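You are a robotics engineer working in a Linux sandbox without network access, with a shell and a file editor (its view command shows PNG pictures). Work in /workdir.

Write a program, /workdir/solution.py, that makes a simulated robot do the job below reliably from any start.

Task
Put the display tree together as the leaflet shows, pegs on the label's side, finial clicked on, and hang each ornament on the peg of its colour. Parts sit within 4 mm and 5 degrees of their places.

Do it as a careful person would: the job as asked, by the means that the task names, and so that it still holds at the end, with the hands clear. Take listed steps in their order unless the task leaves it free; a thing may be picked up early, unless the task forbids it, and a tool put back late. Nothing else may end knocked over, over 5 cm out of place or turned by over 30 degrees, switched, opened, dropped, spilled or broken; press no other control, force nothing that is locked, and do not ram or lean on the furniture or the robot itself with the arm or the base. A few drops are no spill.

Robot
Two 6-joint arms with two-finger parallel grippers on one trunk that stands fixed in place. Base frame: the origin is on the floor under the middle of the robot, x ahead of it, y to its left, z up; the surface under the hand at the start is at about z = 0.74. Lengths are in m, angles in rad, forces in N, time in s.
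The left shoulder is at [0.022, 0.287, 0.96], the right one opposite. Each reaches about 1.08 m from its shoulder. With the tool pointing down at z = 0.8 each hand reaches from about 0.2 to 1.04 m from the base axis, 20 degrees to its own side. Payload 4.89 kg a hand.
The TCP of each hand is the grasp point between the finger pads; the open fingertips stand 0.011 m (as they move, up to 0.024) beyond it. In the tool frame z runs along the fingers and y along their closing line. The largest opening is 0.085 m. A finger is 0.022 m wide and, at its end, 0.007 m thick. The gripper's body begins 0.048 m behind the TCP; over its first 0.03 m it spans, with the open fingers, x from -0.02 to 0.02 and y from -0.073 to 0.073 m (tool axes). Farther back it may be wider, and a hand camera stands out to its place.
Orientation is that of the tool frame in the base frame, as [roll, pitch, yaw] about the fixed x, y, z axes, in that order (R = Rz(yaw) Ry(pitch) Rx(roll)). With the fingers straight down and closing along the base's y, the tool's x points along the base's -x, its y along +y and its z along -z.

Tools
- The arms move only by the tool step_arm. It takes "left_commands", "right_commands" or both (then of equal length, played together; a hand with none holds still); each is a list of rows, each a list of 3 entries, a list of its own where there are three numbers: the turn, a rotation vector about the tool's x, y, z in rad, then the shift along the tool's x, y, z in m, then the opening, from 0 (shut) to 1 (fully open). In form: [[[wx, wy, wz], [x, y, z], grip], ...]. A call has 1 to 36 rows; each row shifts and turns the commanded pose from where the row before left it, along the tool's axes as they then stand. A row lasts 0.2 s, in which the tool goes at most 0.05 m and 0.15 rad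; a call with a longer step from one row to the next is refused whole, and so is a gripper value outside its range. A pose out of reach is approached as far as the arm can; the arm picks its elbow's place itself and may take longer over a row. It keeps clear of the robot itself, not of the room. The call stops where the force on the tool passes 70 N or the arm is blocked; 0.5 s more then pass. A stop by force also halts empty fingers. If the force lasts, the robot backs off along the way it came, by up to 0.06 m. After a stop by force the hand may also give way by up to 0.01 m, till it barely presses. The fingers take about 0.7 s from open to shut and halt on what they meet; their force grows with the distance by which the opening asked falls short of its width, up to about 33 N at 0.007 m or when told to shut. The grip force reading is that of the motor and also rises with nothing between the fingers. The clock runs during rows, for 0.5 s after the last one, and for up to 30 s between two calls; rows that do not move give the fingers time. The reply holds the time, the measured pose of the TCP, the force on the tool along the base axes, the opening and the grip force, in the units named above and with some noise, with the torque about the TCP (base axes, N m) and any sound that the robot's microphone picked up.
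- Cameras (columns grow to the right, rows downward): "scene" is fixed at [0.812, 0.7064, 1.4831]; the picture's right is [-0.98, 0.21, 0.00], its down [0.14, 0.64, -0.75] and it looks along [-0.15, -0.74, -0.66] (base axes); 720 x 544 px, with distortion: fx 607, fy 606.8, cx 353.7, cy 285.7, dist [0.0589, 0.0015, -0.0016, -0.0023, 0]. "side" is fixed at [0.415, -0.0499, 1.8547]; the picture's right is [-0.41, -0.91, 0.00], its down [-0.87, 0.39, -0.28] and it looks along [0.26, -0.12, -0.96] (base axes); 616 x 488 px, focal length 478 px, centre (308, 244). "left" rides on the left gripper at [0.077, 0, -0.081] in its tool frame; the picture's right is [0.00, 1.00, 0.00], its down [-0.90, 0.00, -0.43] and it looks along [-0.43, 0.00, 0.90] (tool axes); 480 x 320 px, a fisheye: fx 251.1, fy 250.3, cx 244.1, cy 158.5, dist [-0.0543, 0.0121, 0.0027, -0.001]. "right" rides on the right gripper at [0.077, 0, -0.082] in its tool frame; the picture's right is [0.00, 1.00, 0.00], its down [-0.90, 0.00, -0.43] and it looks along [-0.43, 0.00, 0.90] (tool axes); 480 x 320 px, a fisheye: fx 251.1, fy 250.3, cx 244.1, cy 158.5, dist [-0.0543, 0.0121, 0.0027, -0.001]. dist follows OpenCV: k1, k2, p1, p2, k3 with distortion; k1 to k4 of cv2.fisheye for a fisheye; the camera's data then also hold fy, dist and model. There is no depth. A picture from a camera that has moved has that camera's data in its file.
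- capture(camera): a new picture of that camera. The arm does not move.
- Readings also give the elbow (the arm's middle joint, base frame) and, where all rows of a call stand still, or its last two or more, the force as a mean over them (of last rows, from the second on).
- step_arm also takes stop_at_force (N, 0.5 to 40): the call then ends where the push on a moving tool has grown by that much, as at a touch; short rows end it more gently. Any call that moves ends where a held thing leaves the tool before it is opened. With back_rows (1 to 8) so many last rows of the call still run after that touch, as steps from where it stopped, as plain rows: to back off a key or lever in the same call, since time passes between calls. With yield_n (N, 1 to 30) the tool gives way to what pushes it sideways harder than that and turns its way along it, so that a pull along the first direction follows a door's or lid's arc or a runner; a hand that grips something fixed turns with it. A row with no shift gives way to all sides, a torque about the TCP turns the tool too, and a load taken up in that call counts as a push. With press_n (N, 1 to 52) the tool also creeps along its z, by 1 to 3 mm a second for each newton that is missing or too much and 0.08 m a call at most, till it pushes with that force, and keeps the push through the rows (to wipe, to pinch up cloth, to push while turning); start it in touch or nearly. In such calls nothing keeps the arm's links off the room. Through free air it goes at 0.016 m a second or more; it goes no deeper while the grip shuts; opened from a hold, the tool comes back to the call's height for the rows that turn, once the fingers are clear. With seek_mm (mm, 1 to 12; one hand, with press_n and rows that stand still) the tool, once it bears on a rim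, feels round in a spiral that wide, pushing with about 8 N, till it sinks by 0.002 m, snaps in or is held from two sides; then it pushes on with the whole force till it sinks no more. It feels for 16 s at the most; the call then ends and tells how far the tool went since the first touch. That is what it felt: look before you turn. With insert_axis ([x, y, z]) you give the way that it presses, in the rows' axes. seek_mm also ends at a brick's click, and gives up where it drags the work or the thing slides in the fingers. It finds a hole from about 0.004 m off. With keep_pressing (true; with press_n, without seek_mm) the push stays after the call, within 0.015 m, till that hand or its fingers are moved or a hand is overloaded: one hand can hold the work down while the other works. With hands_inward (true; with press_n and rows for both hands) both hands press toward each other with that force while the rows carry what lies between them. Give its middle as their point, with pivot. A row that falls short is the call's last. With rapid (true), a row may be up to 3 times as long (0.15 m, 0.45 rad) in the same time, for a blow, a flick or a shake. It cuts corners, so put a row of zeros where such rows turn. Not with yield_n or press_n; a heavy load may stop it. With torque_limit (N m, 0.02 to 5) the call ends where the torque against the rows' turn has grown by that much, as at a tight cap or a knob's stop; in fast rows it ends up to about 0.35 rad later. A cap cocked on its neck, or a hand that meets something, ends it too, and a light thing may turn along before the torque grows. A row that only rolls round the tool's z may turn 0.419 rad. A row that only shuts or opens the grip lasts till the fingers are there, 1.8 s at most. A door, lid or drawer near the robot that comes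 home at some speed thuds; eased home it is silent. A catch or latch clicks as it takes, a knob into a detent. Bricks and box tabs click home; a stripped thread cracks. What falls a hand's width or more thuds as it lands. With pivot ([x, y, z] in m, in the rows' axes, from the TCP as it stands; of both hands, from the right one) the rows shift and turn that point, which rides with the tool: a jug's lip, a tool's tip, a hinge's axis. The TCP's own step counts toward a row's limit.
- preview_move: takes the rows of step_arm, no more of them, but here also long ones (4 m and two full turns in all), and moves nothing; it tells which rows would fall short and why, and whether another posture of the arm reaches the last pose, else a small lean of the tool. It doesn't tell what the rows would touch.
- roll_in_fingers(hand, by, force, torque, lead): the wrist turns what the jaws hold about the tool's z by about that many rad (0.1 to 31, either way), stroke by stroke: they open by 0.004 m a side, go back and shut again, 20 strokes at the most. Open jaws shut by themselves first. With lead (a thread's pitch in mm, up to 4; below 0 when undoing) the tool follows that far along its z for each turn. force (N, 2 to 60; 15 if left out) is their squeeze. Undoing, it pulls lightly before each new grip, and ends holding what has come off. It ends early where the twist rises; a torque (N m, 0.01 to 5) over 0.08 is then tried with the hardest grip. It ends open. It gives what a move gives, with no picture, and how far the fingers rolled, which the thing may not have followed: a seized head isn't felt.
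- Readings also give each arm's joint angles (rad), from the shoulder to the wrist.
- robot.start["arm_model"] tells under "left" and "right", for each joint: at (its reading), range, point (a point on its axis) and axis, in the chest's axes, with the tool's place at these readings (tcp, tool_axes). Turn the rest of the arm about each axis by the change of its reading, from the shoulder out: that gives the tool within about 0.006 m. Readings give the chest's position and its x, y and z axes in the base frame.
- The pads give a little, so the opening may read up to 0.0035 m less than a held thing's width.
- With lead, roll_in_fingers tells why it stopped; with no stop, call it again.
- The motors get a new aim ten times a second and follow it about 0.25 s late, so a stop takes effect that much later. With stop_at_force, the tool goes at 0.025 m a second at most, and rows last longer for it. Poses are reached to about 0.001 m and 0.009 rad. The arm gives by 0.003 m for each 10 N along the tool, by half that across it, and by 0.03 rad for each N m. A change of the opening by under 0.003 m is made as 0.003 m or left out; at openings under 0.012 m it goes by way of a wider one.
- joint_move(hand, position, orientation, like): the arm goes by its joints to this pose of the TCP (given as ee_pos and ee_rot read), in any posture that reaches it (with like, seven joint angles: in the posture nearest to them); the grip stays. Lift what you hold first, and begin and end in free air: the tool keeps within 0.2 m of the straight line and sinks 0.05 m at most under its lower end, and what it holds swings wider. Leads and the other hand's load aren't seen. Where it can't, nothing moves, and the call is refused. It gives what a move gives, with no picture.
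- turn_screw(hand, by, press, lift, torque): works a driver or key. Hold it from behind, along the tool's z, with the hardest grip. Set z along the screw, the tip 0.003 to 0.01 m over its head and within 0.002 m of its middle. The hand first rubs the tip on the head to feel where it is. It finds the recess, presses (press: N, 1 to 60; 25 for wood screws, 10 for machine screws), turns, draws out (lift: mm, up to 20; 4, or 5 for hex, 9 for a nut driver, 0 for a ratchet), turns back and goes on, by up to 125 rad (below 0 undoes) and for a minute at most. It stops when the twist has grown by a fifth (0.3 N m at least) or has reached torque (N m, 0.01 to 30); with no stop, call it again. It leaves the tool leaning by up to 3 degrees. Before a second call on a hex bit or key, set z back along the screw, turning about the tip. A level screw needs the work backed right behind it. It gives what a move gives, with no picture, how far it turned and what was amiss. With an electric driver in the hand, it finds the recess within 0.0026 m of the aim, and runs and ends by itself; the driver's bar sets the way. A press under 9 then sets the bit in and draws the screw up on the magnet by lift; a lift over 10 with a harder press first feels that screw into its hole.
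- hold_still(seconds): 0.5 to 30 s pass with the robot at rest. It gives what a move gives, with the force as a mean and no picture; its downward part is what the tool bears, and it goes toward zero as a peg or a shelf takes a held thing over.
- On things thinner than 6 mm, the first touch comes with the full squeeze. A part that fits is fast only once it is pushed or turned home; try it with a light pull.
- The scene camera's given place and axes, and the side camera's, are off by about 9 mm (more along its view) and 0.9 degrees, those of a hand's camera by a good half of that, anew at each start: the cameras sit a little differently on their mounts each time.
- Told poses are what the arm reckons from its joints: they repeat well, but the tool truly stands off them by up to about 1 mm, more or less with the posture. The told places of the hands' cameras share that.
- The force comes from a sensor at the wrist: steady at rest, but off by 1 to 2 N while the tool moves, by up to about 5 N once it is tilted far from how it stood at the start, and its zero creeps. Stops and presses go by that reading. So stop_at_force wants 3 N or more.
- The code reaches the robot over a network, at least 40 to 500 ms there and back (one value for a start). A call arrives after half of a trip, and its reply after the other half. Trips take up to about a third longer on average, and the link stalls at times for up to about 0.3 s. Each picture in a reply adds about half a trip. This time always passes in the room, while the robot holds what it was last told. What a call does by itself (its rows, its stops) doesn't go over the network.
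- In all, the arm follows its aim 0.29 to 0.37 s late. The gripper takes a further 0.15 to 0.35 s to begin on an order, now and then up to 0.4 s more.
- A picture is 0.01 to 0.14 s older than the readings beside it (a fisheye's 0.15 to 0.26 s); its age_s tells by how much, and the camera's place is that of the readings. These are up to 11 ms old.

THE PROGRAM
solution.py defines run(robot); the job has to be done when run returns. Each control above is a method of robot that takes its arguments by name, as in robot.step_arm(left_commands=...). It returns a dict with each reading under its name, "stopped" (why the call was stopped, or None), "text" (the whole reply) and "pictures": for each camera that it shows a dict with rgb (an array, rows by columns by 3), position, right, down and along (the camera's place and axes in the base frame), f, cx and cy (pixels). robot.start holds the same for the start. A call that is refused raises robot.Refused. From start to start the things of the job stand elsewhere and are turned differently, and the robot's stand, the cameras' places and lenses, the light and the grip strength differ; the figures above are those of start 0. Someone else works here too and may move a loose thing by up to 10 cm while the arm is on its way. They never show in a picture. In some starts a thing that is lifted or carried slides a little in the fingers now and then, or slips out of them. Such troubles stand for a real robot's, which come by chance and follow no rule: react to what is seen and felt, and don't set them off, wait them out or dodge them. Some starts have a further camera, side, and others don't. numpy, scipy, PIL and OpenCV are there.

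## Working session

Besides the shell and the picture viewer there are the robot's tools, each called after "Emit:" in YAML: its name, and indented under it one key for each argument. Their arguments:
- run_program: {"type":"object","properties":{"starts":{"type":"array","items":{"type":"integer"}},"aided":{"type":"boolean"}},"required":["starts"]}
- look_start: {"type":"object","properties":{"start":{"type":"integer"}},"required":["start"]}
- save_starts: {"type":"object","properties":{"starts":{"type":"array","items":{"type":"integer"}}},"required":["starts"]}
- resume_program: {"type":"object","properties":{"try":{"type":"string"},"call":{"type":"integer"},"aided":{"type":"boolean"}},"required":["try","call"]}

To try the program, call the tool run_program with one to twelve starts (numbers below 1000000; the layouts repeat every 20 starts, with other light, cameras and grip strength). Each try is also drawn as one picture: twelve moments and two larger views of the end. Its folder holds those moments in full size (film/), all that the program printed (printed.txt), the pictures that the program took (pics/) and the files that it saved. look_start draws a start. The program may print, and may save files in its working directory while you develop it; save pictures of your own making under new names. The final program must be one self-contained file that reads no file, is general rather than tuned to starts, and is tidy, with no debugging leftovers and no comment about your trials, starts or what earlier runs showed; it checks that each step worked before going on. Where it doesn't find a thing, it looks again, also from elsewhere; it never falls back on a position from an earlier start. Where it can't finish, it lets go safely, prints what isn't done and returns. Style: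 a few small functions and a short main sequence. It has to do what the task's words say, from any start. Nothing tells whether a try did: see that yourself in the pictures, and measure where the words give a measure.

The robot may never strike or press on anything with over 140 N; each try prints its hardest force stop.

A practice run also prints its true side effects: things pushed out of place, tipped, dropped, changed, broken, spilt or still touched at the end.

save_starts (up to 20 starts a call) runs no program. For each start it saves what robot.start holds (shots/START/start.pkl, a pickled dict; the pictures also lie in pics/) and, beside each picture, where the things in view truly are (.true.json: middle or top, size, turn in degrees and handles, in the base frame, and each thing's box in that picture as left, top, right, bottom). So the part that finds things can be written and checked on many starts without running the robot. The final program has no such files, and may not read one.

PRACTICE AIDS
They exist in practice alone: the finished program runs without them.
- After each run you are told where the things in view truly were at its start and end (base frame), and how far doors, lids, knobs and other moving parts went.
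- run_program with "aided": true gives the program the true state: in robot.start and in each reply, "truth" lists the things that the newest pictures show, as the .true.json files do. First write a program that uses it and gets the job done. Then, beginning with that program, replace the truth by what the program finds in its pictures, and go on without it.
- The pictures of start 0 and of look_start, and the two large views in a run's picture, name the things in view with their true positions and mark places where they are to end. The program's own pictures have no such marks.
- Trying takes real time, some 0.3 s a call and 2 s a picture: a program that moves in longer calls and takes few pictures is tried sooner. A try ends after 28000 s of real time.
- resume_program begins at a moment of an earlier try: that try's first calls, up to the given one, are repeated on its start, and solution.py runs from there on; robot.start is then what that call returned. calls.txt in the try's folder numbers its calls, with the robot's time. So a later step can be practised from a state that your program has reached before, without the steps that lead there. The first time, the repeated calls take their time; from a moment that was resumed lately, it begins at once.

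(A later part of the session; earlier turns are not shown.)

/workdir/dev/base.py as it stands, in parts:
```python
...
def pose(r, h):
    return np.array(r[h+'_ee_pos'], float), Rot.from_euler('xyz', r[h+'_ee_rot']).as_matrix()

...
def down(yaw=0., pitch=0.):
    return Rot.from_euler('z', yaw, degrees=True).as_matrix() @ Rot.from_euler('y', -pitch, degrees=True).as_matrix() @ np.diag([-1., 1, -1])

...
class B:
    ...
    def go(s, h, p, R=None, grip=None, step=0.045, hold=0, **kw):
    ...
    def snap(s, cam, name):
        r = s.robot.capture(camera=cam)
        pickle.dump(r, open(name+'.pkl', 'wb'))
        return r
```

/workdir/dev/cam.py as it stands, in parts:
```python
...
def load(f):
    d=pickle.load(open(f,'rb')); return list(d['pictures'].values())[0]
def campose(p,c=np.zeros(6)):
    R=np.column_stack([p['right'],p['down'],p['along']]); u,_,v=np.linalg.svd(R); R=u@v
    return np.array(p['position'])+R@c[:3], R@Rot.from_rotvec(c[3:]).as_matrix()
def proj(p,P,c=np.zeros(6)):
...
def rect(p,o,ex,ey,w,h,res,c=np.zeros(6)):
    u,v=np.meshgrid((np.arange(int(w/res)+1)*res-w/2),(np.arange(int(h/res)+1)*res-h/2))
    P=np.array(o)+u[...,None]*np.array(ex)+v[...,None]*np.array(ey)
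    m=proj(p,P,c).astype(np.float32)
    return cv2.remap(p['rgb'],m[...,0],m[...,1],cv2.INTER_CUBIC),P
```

View /workdir/runs/004_start1/film.png

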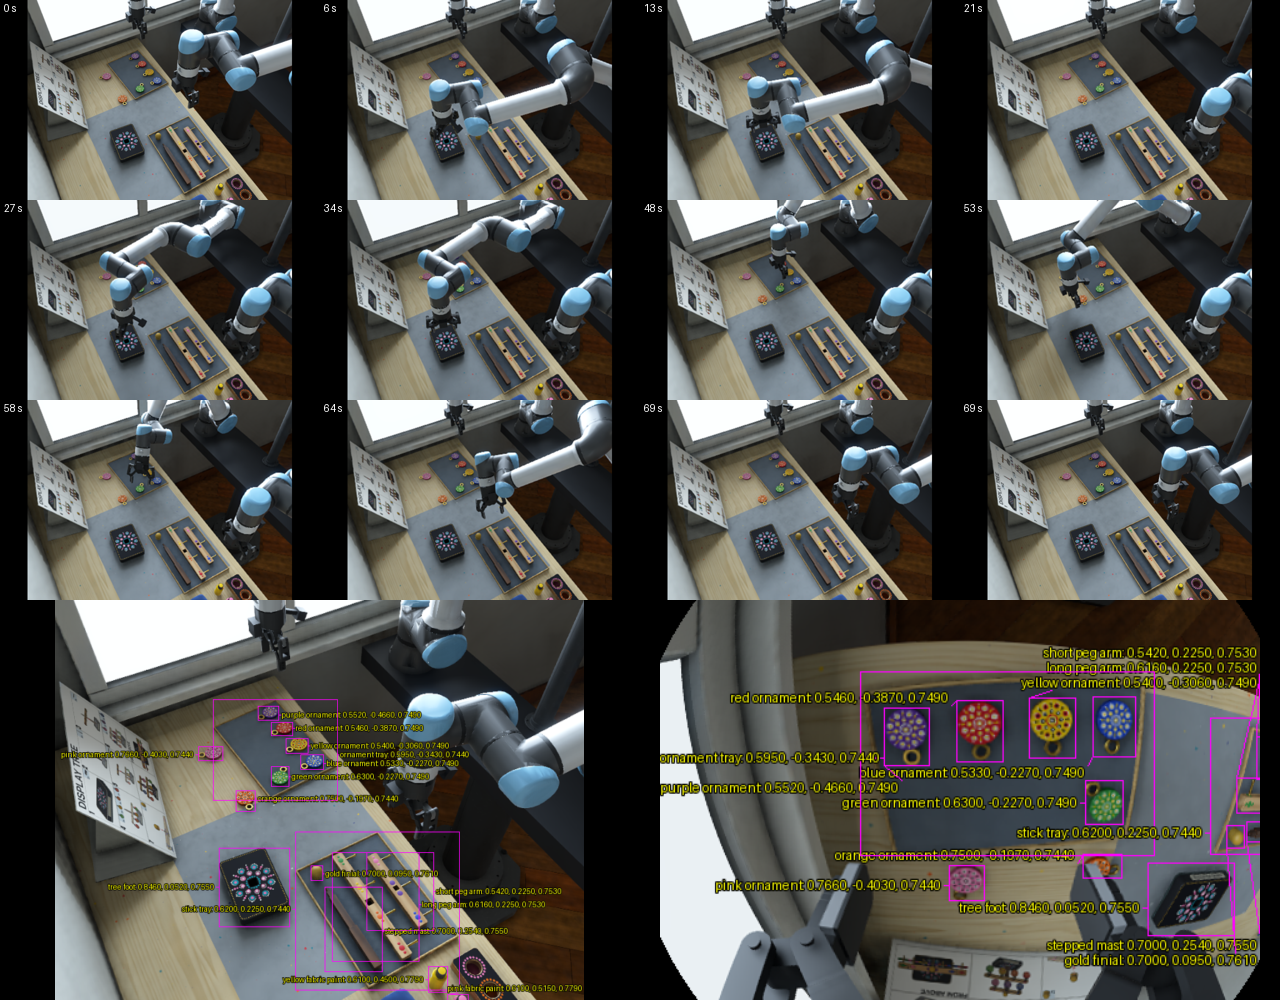

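View /workdir/view/a.png

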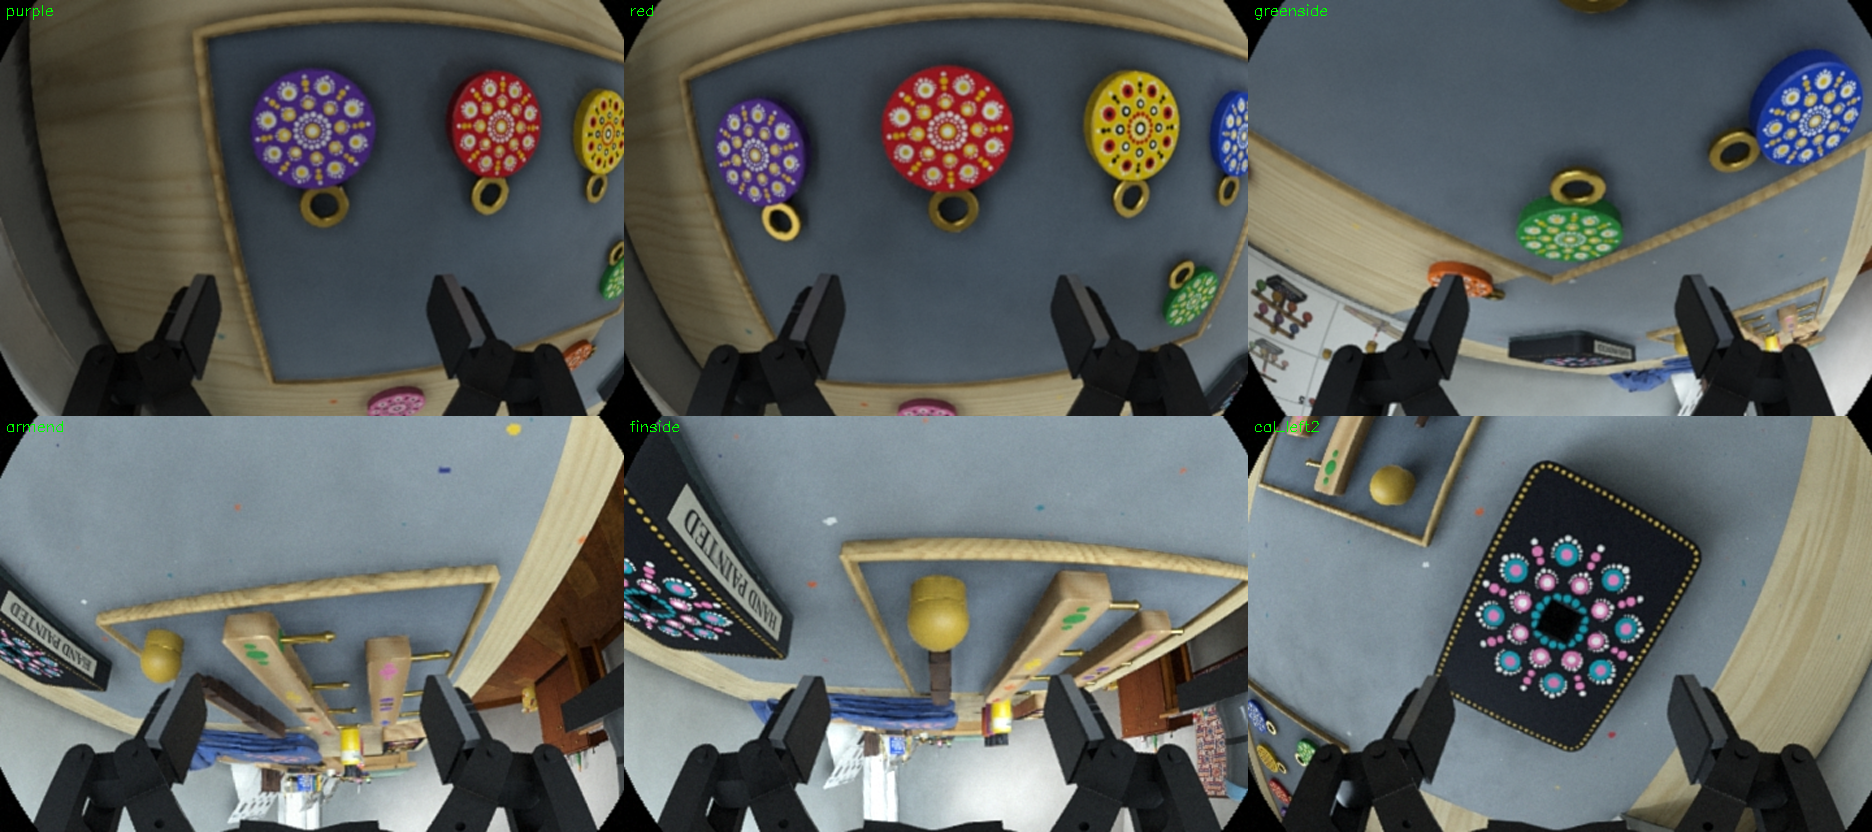

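```bash
cd /workdir; cat > dev/win.py <<'E'
import sys; sys.path.insert(0,'dev')
from cam import *
d=pickle.load(open('shots/1/start.pkl','rb'))
views=[d['pictures']['right'],load('runs/003_start1/leafa1.pkl'),load('runs/003_start1/orn0.pkl'),load('runs/004_start1/purple.pkl'),d['pictures']['scene'],d['pictures']['side']]
ims=[]
for p in views:
    im,P=rect(p,[0.7,-0.65,0.95],[-1,0,0],[0,0,-1],0.9,0.7,0.002)
    im=(255*(im[...,::-1]/255.)**0.7).astype(np.uint8).copy()
    for z in np.arange(0.6,1.31,0.1):
        v=int((1.3-z)/0.002); cv2.line(im,(0,v),(12,v),(0,0,255)); cv2.putText(im,f'{z:.1f}',(14,v+4),0,0.4,(0,0,255))
    for x in np.arange(0.3,1.15,0.1):
        u=int((1.15-x)/0.002); cv2.line(im,(u,0),(u,12),(0,0,255)); cv2.putText(im,f'{x:.1f}',(u-8,24),0,0.4,(0,0,255))
    print(p['position']); ims.append(im)
cv2.imwrite('view/a.png',np.vstack([np.hstack(ims[:3]),np.hstack(ims[3:])]))
E
python3 dev/win.py
```

```text
[ 0.4921 -0.3403  1.1062]
[ 0.7757 -0.4404  1.0418]
[ 0.5745 -0.3392  1.0308]
[ 0.5244 -0.4636  0.8723]
[1.041  0.6971 1.8922]
[ 0.5153 -0.0694  1.8437]
```

View /workdir/view/a.png

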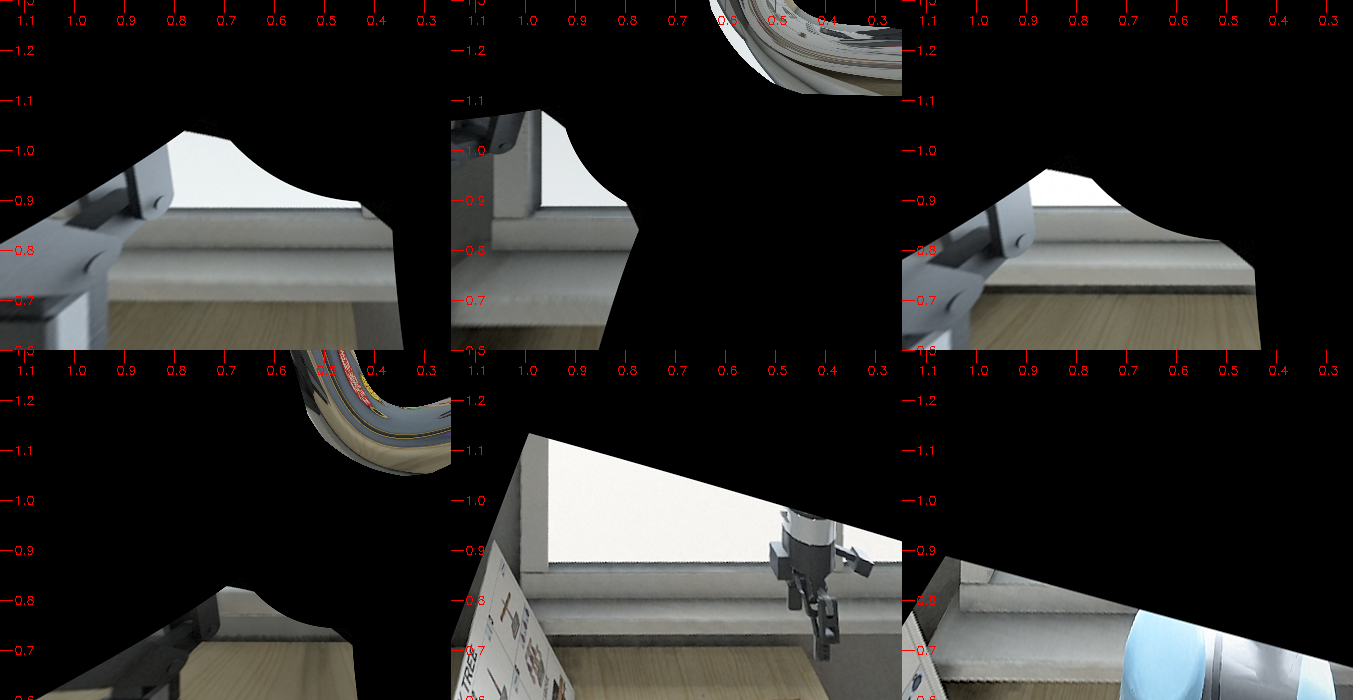

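```bash
cd /workdir; cat > dev/cal0.py <<'E'
import sys; sys.path.insert(0,'dev')
from cam import *
out={}
for h in ['left','right']:
    vs=[load(f'runs/004_start1/cal_{h}{i}.pkl') for i in range(8)]
    obs=[]
    for p in vs:
        im,P=rect(p,[0.846,0.052,0.77],[0,1,0],[1,0,0],0.13,0.13,0.00025)
        f=im.astype(float); teal=((f[...,2]-f[...,0])>35)&((f[...,1]-f[...,0])>20)
        cs,hi=cv2.findContours(teal.astype(np.uint8),cv2.RETR_CCOMP,cv2.CHAIN_APPROX_NONE)
        pts=[]
        for c,k in zip(cs,hi[0]):
            a=cv2.contourArea(c)*0.25**2
            if k[3]>=0 and 25<a<70:
                m=cv2.moments(c); u,v=m['m10']/m['m00'],m['m01']/m['m00']
                pts.append(P[0,0]+[v*0.00025,u*0.00025,0])
        pts=np.array(pts); c=pts.mean(0); k=np.round((np.degrees(np.arctan2(*(pts-c).T[1::-1]))+96-22.5)/45).astype(int)
        obs.append((p,k,proj(p,pts)))
    def res(x):
        r=[]
        for p,k,uv in obs:
            a=x[9]+np.radians(22.5+45*k); Q=np.c_[x[6]+x[10]*np.cos(a),x[7]+x[10]*np.sin(a),a*0+x[8]]
            r.append((proj(p,Q,x[:6])-uv).ravel())
        return np.concatenate(r)
    s=least_squares(res,[0]*6+[0.846,0.052,0.77,np.radians(-96),0.04],x_scale=1e-3)
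    print(h,[len(o[1]) for o in obs],'rms',np.sqrt(np.mean(s.fun**2)),'t',np.round(s.x[:3]*1e3,2),'r',np.round(np.degrees(s.x[3:6]),2),np.round(s.x[6:9],4),np.degrees(s.x[9]),s.x[10])
    print(np.round([np.mean(r.reshape(-1,2),0) for r in np.split(s.fun,np.cumsum([2*len(o[1]) for o in obs])[:-1])],2).tolist())
    out[h]=s.x
pickle.dump(out,open('dev/cal1.pkl','wb'))
E
python3 dev/cal0.py
```

```text
left [8, 8, 8, 8, 8, 8, 8, 8] rms 0.2501324460162439 t [3.89 2.55 1.7 ] r [ 0.09 -0.47  0.89] [0.845  0.0525 0.7704] -96.42441541125099 0.040130420437950745
[[-0.02, -0.12], [0.08, -0.0], [-0.03, 0.25], [0.15, -0.27], [0.02, 0.37], [-0.26, -0.13], [-0.36, -0.25], [0.42, 0.16]]
right [8, 8, 8, 8, 8, 8, 8, 8] rms 0.14125477698063185 t [-3.09 -4.13 -4.9 ] r [-0.18  0.07 -0.34] [0.8465 0.0513 0.7721] -95.75090990985544 0.040654242462907046
[[0.09, 0.13], [-0.19, -0.09], [-0.0, 0.07], [0.18, 0.04], [0.02, -0.03], [-0.24, -0.03], [0.16, -0.03], [-0.0, -0.06]]
```

```bash
cd /workdir; cat > dev/geo.py <<'E'
import sys; sys.path.insert(0,'dev')
from cam import *
C=pickle.load(open('dev/cal1.pkl','rb'))
def grid(im,w,h,res,step=0.01):
    im=(255*(im[...,::-1]/255.)**0.75).astype(np.uint8).copy()
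    for x in np.arange(-int(w/2/step),int(w/2/step)+1)*step:
        u=int(round((x+w/2)/res)); cv2.line(im,(u,0),(u,8),(0,0,255)); cv2.putText(im,f'{x*1e3:.0f}',(u-10,20),0,0.35,(0,0,255))
    for y in np.arange(-int(h/2/step),int(h/2/step)+1)*step:
        v=int(round((y+h/2)/res)); cv2.line(im,(0,v),(8,v),(0,0,255)); cv2.putText(im,f'{y*1e3:.0f}',(10,v+4),0,0.35,(0,0,255))
    return im
if __name__=='__main__':
    x=C['left']; a=x[9]; ex=np.array([np.cos(a),np.sin(a),0]); ey=np.array([np.sin(a),-np.cos(a),0])
    im,_=rect(load('runs/004_start1/cal_left7.pkl'),x[6:9],ex,ey,0.18,0.13,0.0002,x[:6]); A=grid(im,0.18,0.13,0.0002)
    x=C['right']
    im,_=rect(load('runs/004_start1/red.pkl'),[0.5365+0.01,-0.3877,0.756],[0,-1,0],[-1,0,0],0.06,0.078,0.00012,x[:6]); B=grid(im,0.06,0.078,0.00012)
    im,_=rect(load('runs/004_start1/yellow.pkl'),[0.5305+0.01,-0.3073,0.756],[0,-1,0],[-1,0,0],0.06,0.078,0.00012,x[:6]); D=grid(im,0.06,0.078,0.00012)
    h=min(A.shape[0],B.shape[0]); cv2.imwrite('view/a.png',np.hstack([A[:h],B[:h],D[:h]]))
    x=C['left']; ims=[]
    for f,o,hh in[('st2',[0.55,0.225,0.7614],0.07),('st5',[0.625,0.225,0.7614],0.05),('st5',[0.70,0.225,0.7654],0.04)]:
        im,_=rect(load(f'runs/003_start1/{f}.pkl'),o,[0,1,0],[1,0,0],0.32,hh,0.0002,x[:6]); ims.append(grid(im,0.32,hh,0.0002))
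    cv2.imwrite('view/b.png',np.vstack(ims))
E
python3 dev/geo.py
```

```text
(no output)
```

View /workdir/view/a.png

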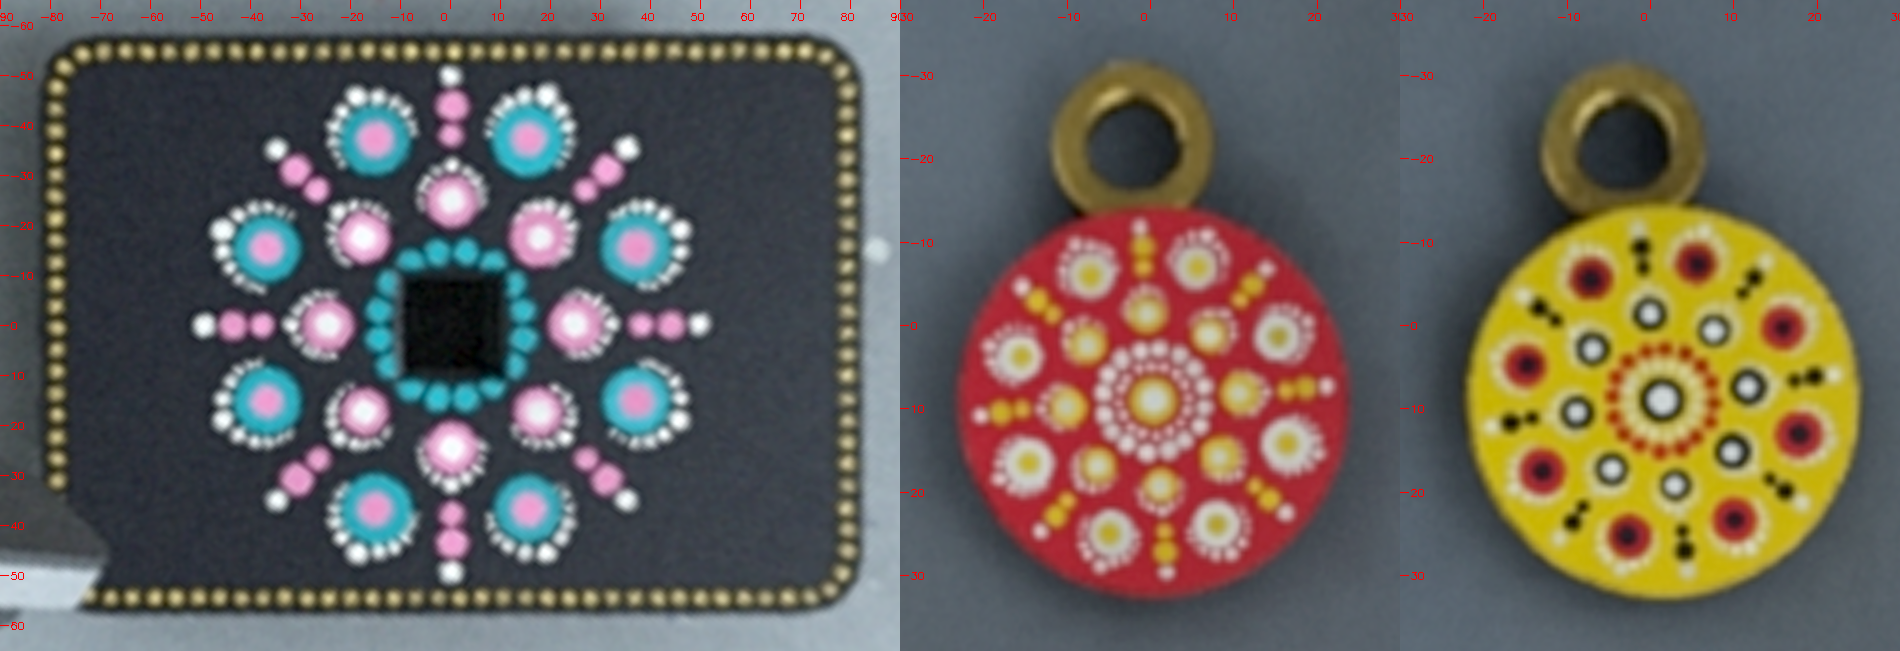

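View /workdir/view/b.png

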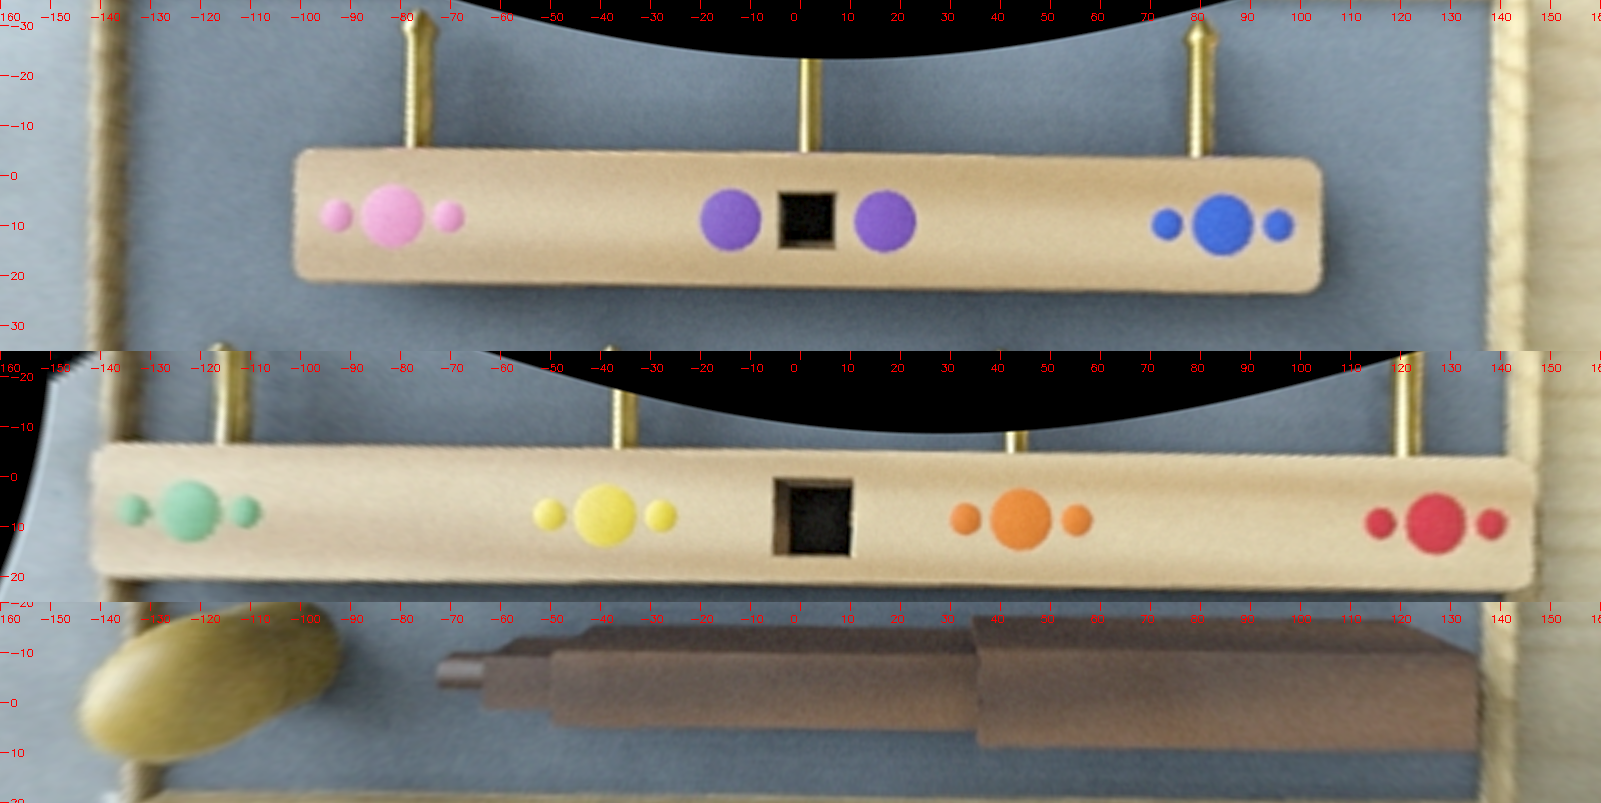

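```bash
cd /workdir; cat dev/base.py > solution.py; cat >> solution.py <<'E'
def run(robot):
    b = B(robot)
    h = 'left'
    b.go(h, [0.84, 0.22, 0.80], down(), hold=2)
    def st(w, t, g=1., n=1, hold=0, **kw):
        p0, R0 = pose(b.r, h)
        b.r = robot.step_arm(left_commands=[[list(w), list(t), g]]*n+[[[0,0,0],[0,0,0],g]]*hold, **kw)
        p1, R1 = pose(b.r, h)
        print(np.round(np.array(w)*1e3*n,1), np.round(np.array(t)*1e3*n,2), '->', np.round(Rot.from_matrix(R0.T@R1).as_rotvec()*1e3,1), np.round(R0.T@(p1-p0)*1e3,2), p1, b.r['left_gripper_width'], b.r['left_wrist_force'], b.r['stopped'])
    Z = [0,0,0]
    st(Z, Z); st(Z, Z)
    for ax in range(3):
        for s in [1,1,1,-1,-1,-1,-1,1]:
            t = [0,0,0]; t[ax] = s*0.0003; st(Z, t)
    for ax in [0, 2]:
        for s in [1,1,1,-1,-1,-1,-1,1]:
            t = [0,0,0]; t[ax] = s*0.003; st(t, Z)
    for g in [1., 0.75, 0.56, 0.33, 0.23, 0.]:
        b.go(h, [0.84, 0.22, 0.772], down(), grip=g, hold=5)
        b.snap(h, f'fing{g}')
        st(Z, [0,0,0.001], g, 30, stop_at_force=4)
        print(b.r['text'].split('\n')[-1])
    b.go(h, [0.84, 0.22, 0.9], down(), grip=1.)
    print(robot.preview_move(left_commands=[[[0,0,0],[-0.2,0,0],1.]]))
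    print('.'*1500)
E
```

```text
(no output)
```

Emit:
run_program:
  starts: [1]

```text
start 1: the program ran to its end; ended at 76 s after 63 calls; force stops 0; side effects: none; picture: runs/005_start1/film.png
truly, at the start (base frame, m): tree foot middle [0.846, 0.052, 0.755], turned -96.0 degrees; stepped mast middle [0.7, 0.254, 0.755], turned -90.0 degrees; red ornament middle [0.546, -0.387, 0.749], turned -86.0 degrees; orange ornament middle [0.75, -0.197, 0.744], turned -5.0 degrees; yellow ornament middle [0.54, -0.306, 0.749], turned -82.0 degrees; green ornament middle [0.63, -0.227, 0.749], turned 136.0 degrees; long peg arm middle [0.616, 0.225, 0.753], turned -90.0 degrees; blue ornament middle [0.533, -0.227, 0.749], turned -87.0 degrees; purple ornament middle [0.552, -0.466, 0.749], turned -82.0 degrees; pink ornament middle [0.766, -0.403, 0.744], turned -105.0 degrees; short peg arm middle [0.542, 0.225, 0.753], turned -90.0 degrees; gold finial middle [0.7, 0.095, 0.761], turned 90.0 degrees; ornament tray middle [0.595, -0.343, 0.744], turned -86.0 degrees; stick tray middle [0.62, 0.225, 0.744], turned -90.0 degrees; yellow fabric paint middle [0.61, 0.45, 0.779], turned -60.0 degrees
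truly, at the end (base frame, m): tree foot middle [0.846, 0.052, 0.755], turned -96.0 degrees; stepped mast middle [0.7, 0.254, 0.755], turned -90.0 degrees; red ornament middle [0.546, -0.387, 0.749], turned -86.0 degrees; orange ornament middle [0.75, -0.197, 0.744], turned -5.0 degrees; yellow ornament middle [0.54, -0.306, 0.749], turned -82.0 degrees; green ornament middle [0.63, -0.227, 0.749], turned 136.0 degrees; long peg arm middle [0.616, 0.225, 0.753], turned -90.0 degrees; blue ornament middle [0.533, -0.227, 0.749], turned -87.0 degrees; purple ornament middle [0.552, -0.466, 0.749], turned -82.0 degrees; pink ornament middle [0.766, -0.403, 0.744], turned -105.0 degrees; short peg arm middle [0.542, 0.225, 0.753], turned -90.0 degrees; gold finial middle [0.7, 0.095, 0.761], turned 90.0 degrees; stick tray middle [0.62, 0.225, 0.744], turned -90.0 degrees; ornament tray middle [0.595, -0.343, 0.744], turned -86.0 degrees; folded blue t-shirt middle [0.785, 0.516, 0.771], turned -89.0 degrees; folded blue t-shirt middle [0.795, 0.52, 0.75], turned -91.0 degrees
.  0. ] rot [ 0.09 -0.11  0.03] F [-0.2, -0.2, -0.1] w 0.0 None [] t 71.9
[0. 0. 0.] [ 0.  0. 30.] -> [0. 2. 0.] [ 0.02 -0.11  7.7 ] [0.8401 0.2199 0.7643] 0.0 [-0.1, -0.5, 1.3] stopped in row 10 (left hand): the force on the tool changed by as much as was asked; the commanded pose now lies on the row's line, as far along as the tool got
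stopped in row 10 (left hand): the force on the tool changed by as much as was asked; the commanded pose now lies on the row's line, as far along as the tool got
left go [0.84 0.22 0.9 ] err mm [ 0.1  0.  -0.1] rot [ 0.09 -0.29  0.03] F [-0.2, 0.0, -0.2] w 0.0851 None [] t 76.1
{'stopped': None, 'text': 'left hand would fall short: row 1 (row 1: joint 3 at its end (1 is at the shoulder); short by 0.095 m and 0.0 rad; no clear posture reaches the last pose from here)', 'left hand would fall short': 'row 1 (row 1: joint 3 at its end (1 is at the shoulder); short by 0.095 m and 0.0 rad; no clear posture reaches the last pose from here)', 'pictures': {}}
............................................................................................................................................................................................................................................................................................................................................................................................................................................................................................................................................................................................................................................................................................................................................................................................................................................................................................................................................................................................................................................................................................................................................................................................................................................................................................................................................................................................................................................................................................................................................................
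```

```bash
cd /workdir; cut -c1-900 runs/005_start1/printed.txt | grep -v '^\.\.\.' | grep -v 'chest axes' | sed 's/  */ /g'
```

```text
left go [0.84 0.22 0.8 ] err mm [-0.3 -0.2 0.3] rot [-0.02 0. -0.03] F [-0.1, 0.4, 0.5] w 0.0851 None [] t 2.7
[0. 0. 0.] [0. 0. 0.] -> [0. 0. 0.] [ 0.1 -0.1 0. ] [0.8396 0.2197 0.8003] 0.0851 [0.0, 0.1, 0.5] None
[0. 0. 0.] [0. 0. 0.] -> [0. 0. 0.] [0. 0. 0.] [0.8396 0.2197 0.8003] 0.0851 [-0.4, -0.4, 0.5] None
[0. 0. 0.] [0.3 0. 0. ] -> [0. 0. 0.] [0. 0. 0.] [0.8396 0.2197 0.8003] 0.0851 [0.0, 0.3, 0.3] None
[0. 0. 0.] [0.3 0. 0. ] -> [0. 0. 0.] [0. 0. 0.] [0.8396 0.2197 0.8003] 0.0851 [0.0, 0.0, 0.3] None
[0. 0. 0.] [0.3 0. 0. ] -> [0. 0. 0.] [0. 0. 0.] [0.8396 0.2197 0.8003] 0.0851 [-0.2, -0.1, 0.4] None
[0. 0. 0.] [-0.3 0. 0. ] -> [0. 0. 0.] [0. 0. 0.] [0.8396 0.2197 0.8003] 0.0851 [0.0, -0.1, 0.5] None
[0. 0. 0.] [-0.3 0. 0. ] -> [0. 0. 0.] [0. 0. 0.] [0.8396 0.2197 0.8003] 0.0851 [-0.1, -0.2, 0.2] None
[0. 0. 0.] [-0.3 0. 0. ] -> [0. 0. 0.] [0. 0. 0.] [0.8396 0.2197 0.8003] 0.0851 [-0.3, 0.1, 0.4] None
[0. 0. 0.] [-0.3 0. 0. ] -> [0. 0. 0.] [-0.8 -0.5 0.4] [0.8404 0.2192 0.7999] 0.0851 [0.0, 0.0, 0.3] None
[0. 0. 0.] [0.3 0. 0. ] -> [0. 0. 0.] [ 0. 0.2 -0.3] [0.8404 0.2194 0.8002] 0.0851 [0.0, -0.1, 0.3] None
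[0. 0. 0.] [0. 0.3 0. ] -> [0. 0. 0.] [0. 0. 0.1] [0.8404 0.2194 0.8001] 0.0851 [-0.2, 0.0, 0.1] None
[0. 0. 0.] [0. 0.3 0. ] -> [0. 0. 0.] [ 0.3 1.3 -0. ] [0.8401 0.2207 0.8001] 0.0851 [0.1, -0.1, 0.3] None
[0. 0. 0.] [0. 0.3 0. ] -> [0. 0. 0.] [-0. -0.3 0.2] [0.8401 0.2204 0.7999] 0.0851 [0.1, -0.2, 0.2] None
[0. 0. 0.] [ 0. -0.3 0. ] -> [0. 0. 0.] [ 0. -0. -0.1] [0.8401 0.2204 0.8 ] 0.0851 [0.2, -0.3, 0.1] None
[0. 0. 0.] [ 0. -0.3 0. ] -> [0. 0. 0.] [0. 0. 0.1] [0.8401 0.2204 0.7999] 0.0851 [0.1, -0.1, 0.3] None
[0. 0. 0.] [ 0. -0.3 0. ] -> [0. 0. 0.] [ 0.6 -0.6 -0.2] [0.8395 0.2198 0.8001] 0.0851 [0.1, -0.4, 0.6] None
[0. 0. 0.] [ 0. -0.3 0. ] -> [0. 0. 0.] [0. 0. 0.] [0.8395 0.2198 0.8001] 0.0851 [0.1, -0.3, 0.4] None
[0. 0. 0.] [0. 0.3 0. ] -> [0. 0. 0.] [0. 0. 0.] [0.8395 0.2198 0.8001] 0.0851 [0.1, -0.4, 0.6] None
[0. 0. 0.] [0. 0. 0.3] -> [0. 0. 0.] [0. 0. 0.] [0.8395 0.2198 0.8001] 0.0851 [0.3, -0.1, 0.1] None
[0. 0. 0.] [0. 0. 0.3] -> [0. 0. 0.] [0. 0. 0.] [0.8395 0.2198 0.8001] 0.0851 [0.0, -0.3, 0.8] None
[0. 0. 0.] [0. 0. 0.3] -> [0. 0. 0.] [-0. -0.3 0.8] [0.8395 0.2195 0.7993] 0.0851 [0.3, -0.2, 0.0] None
[0. 0. 0.] [ 0. 0. -0.3] -> [0. 0. 0.] [0. 0. 0.] [0.8395 0.2195 0.7993] 0.0851 [0.2, -0.3, 0.1] None
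[0. 0. 0.] [ 0. 0. -0.3] -> [0. 0. 0.] [ 0. 0.1 -0.9] [0.8395 0.2196 0.8002] 0.0851 [0.0, -0.3, -0.1] None
[0. 0. 0.] [ 0. 0. -0.3] -> [0. 0. 0.] [0. 0. 0.1] [0.8395 0.2196 0.8001] 0.0851 [0.2, -0.2, -0.1] None
[0. 0. 0.] [ 0. 0. -0.3] -> [0. 0. 0.] [0. 0. 0.] [0.8395 0.2196 0.8001] 0.0851 [0.4, -0.1, 0.0] None
[0. 0. 0.] [0. 0. 0.3] -> [0. 0. 0.] [0. 0. 0.] [0.8395 0.2196 0.8001] 0.0851 [0.3, -0.3, -0.1] None
[3. 0. 0.] [0. 0. 0.] -> [0. 0. 0.] [0. 0. 0.] [0.8395 0.2196 0.8001] 0.0851 [0.3, -0.3, 0.0] None
[3. 0. 0.] [0. 0. 0.] -> [0. 0. 0.] [0. 0. 0.] [0.8395 0.2196 0.8001] 0.0851 [0.1, -0.4, 0.0] None
[3. 0. 0.] [0. 0. 0.] -> [ 7.2 3. -1.2] [ 0. 0.1 -0. ] [0.8395 0.2197 0.8001] 0.0851 [0.0, -0.3, 0.0] None
[-3. 0. 0.] [0. 0. 0.] -> [0. 0. 0.] [0. 0. 0.] [0.8395 0.2197 0.8001] 0.0851 [-0.1, -0.2, 0.0] None
[-3. 0. 0.] [0. 0. 0.] -> [-8.2 -3. 0. ] [-0.1 -0.1 -0.1] [0.8396 0.2196 0.8002] 0.0851 [0.1, -0.1, 0.1] None
[-3. 0. 0.] [0. 0. 0.] -> [0. 0. 0.] [0.1 0. 0. ] [0.8395 0.2196 0.8002] 0.0851 [0.2, 0.1, -0.1] None
[-3. 0. 0.] [0. 0. 0.] -> [0. 0. 0.] [-0. -0. 0.1] [0.8395 0.2196 0.8001] 0.0851 [0.2, -0.2, 0.0] None
[3. 0. 0.] [0. 0. 0.] -> [0. 0. 0.] [ 0. 0. -0.1] [0.8395 0.2196 0.8002] 0.0851 [0.1, -0.3, -0.1] None
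[0. 0. 3.] [0. 0. 0.] -> [0. 0. 0.] [0. 0. 0.] [0.8395 0.2196 0.8002] 0.0851 [0.0, -0.2, -0.1] None
[0. 0. 3.] [0. 0. 0.] -> [1.2 0. 9.2] [0. 0. 0.] [0.8395 0.2196 0.8002] 0.0851 [-0.1, -0.2, 0.2] None
[0. 0. 3.] [0. 0. 0.] -> [0. 0. 0.] [0. 0. 0.] [0.8395 0.2196 0.8002] 0.0851 [0.3, 0.0, 0.2] None
[ 0. 0. -3.] [0. 0. 0.] -> [0. 0. 0.] [0. 0. 0.] [0.8395 0.2196 0.8002] 0.0851 [0.2, -0.4, 0.3] None
[ 0. 0. -3.] [0. 0. 0.] -> [0. 0. 0.] [0. 0. 0.] [0.8395 0.2196 0.8002] 0.0851 [0.3, -0.3, 0.2] None
[ 0. 0. -3.] [0. 0. 0.] -> [-1. -0. -9.] [0. 0. 0.] [0.8395 0.2196 0.8002] 0.0851 [-0.1, -0.3, 0.0] None
[ 0. 0. -3.] [0. 0. 0.] -> [0. 0. 0.] [0. 0. 0.] [0.8395 0.2196 0.8002] 0.0851 [0.2, -0.6, 0.2] None
[0. 0. 3.] [0. 0. 0.] -> [0. 0. 0.] [0. 0. 0.] [0.8395 0.2196 0.8002] 0.0851 [0.0, -0.2, 0.0] None
left go [0.84 0.22 0.772] err mm [ 0.2 0.5 -0.3] rot [0.02 0. 0.02] F [0.0, -0.3, 0.5] w 0.0851 None [] t 43.6
[0. 0. 0.] [ 0. 0. 30.] -> [-1.2 0. 0. ] [-0.5 -0.11 20.6 ] [0.8407 0.2204 0.7511] 0.0851 [0.8, -0.6, 1.2] stopped in row 25 (left hand): the force on the tool changed by as much as was asked; the commanded pose now lies on the row's line, as far along as the tool got
stopped in row 25 (left hand): the force on the tool changed by as much as was asked; the commanded pose now lies on the row's line, as far along as the tool got
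left go [0.84 0.22 0.772] err mm [ 0. -0.7 -0.1] rot [0.09 0. 0.02] F [0.2, -0.5, -0.2] w 0.0643 None [] t 51.4
[0. 0. 0.] [ 0. 0. 30.] -> [0. 0. 0.] [-0. 0.28 13.7 ] [0.84 0.2196 0.7582] 0.0643 [-0.4, -0.3, 1.0] stopped in row 16 (left hand): the force on the tool changed by as much as was asked; the commanded pose now lies on the row's line, as far along as the tool got
stopped in row 16 (left hand): the force on the tool changed by as much as was asked; the commanded pose now lies on the row's line, as far along as the tool got
left go [0.84 0.22 0.772] err mm [ 0.4 0.3 -0.2] rot [0.09 0. 0.02] F [0.0, -0.5, -0.4] w 0.0472 None [] t 57.2
[0. 0. 0.] [ 0. 0. 30.] -> [0. 0. 0.] [ 0.3 -0.32 10.2 ] [0.8401 0.22 0.7616] 0.0472 [-0.1, -0.2, 1.2] stopped in row 14 (left hand): the force on the tool changed by as much as was asked; the commanded pose now lies on the row's line, as far along as the tool got
stopped in row 14 (left hand): the force on the tool changed by as much as was asked; the commanded pose now lies on the row's line, as far along as the tool got
left go [0.84 0.22 0.772] err mm [ 0. -0.1 -0.3] rot [0.09 0.11 0.02] F [0.3, -0.1, -0.1] w 0.0285 None [] t 62.5
[0. 0. 0.] [ 0. 0. 30.] -> [0. 0. 0.] [0.18 0.19 7.8 ] [0.8398 0.2201 0.7639] 0.0285 [0.0, -0.4, 1.0] stopped in row 10 (left hand): the force on the tool changed by as much as was asked; the commanded pose now lies on the row's line, as far along as the tool got
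stopped in row 10 (left hand): the force on the tool changed by as much as was asked; the commanded pose now lies on the row's line, as far along as the tool got
left go [0.84 0.22 0.772] err mm [-0.3 0.1 0.1] rot [-0.38 -0.23 0.03] F [-0.3, -0.3, -0.2] w 0.0192 None [] t 67.2
[0. 0. 0.] [ 0. 0. 30.] -> [ 0. 2. -0.] [-0.27 0.15 7.4 ] [0.84 0.2202 0.7647] 0.0192 [0.0, -0.9, 1.2] stopped in row 11 (left hand): the force on the tool changed by as much as was asked; the commanded pose now lies on the row's line, as far along as the tool got
stopped in row 11 (left hand): the force on the tool changed by as much as was asked; the commanded pose now lies on the row's line, as far along as the tool got
left go [0.84 0.22 0.772] err mm [0.1 0. 0. ] rot [ 0.09 -0.11 0.03] F [-0.2, -0.2, -0.1] w 0.0 None [] t 71.9
[0. 0. 0.] [ 0. 0. 30.] -> [0. 2. 0.] [ 0.02 -0.11 7.7 ] [0.8401 0.2199 0.7643] 0.0 [-0.1, -0.5, 1.3] stopped in row 10 (left hand): the force on the tool changed by as much as was asked; the commanded pose now lies on the row's line, as far along as the tool got
stopped in row 10 (left hand): the force on the tool changed by as much as was asked; the commanded pose now lies on the row's line, as far along as the tool got
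left go [0.84 0.22 0.9 ] err mm [ 0.1 0. -0.1] rot [ 0.09 -0.29 0.03] F [-0.2, 0.0, -0.2] w 0.0851 None [] t 76.1
{'stopped': None, 'text': 'left hand would fall short: row 1 (row 1: joint 3 at its end (1 is at the shoulder); short by 0.095 m and 0.0 rad; no clear posture reaches the last pose from here)', 'left hand would fall short': 'row 1 (row 1: joint 3 at its end (1 is at the shoulder); short by 0.095 m and 0.0 rad; no clear posture reaches the last pose from here)', 'pictures': {}}
```

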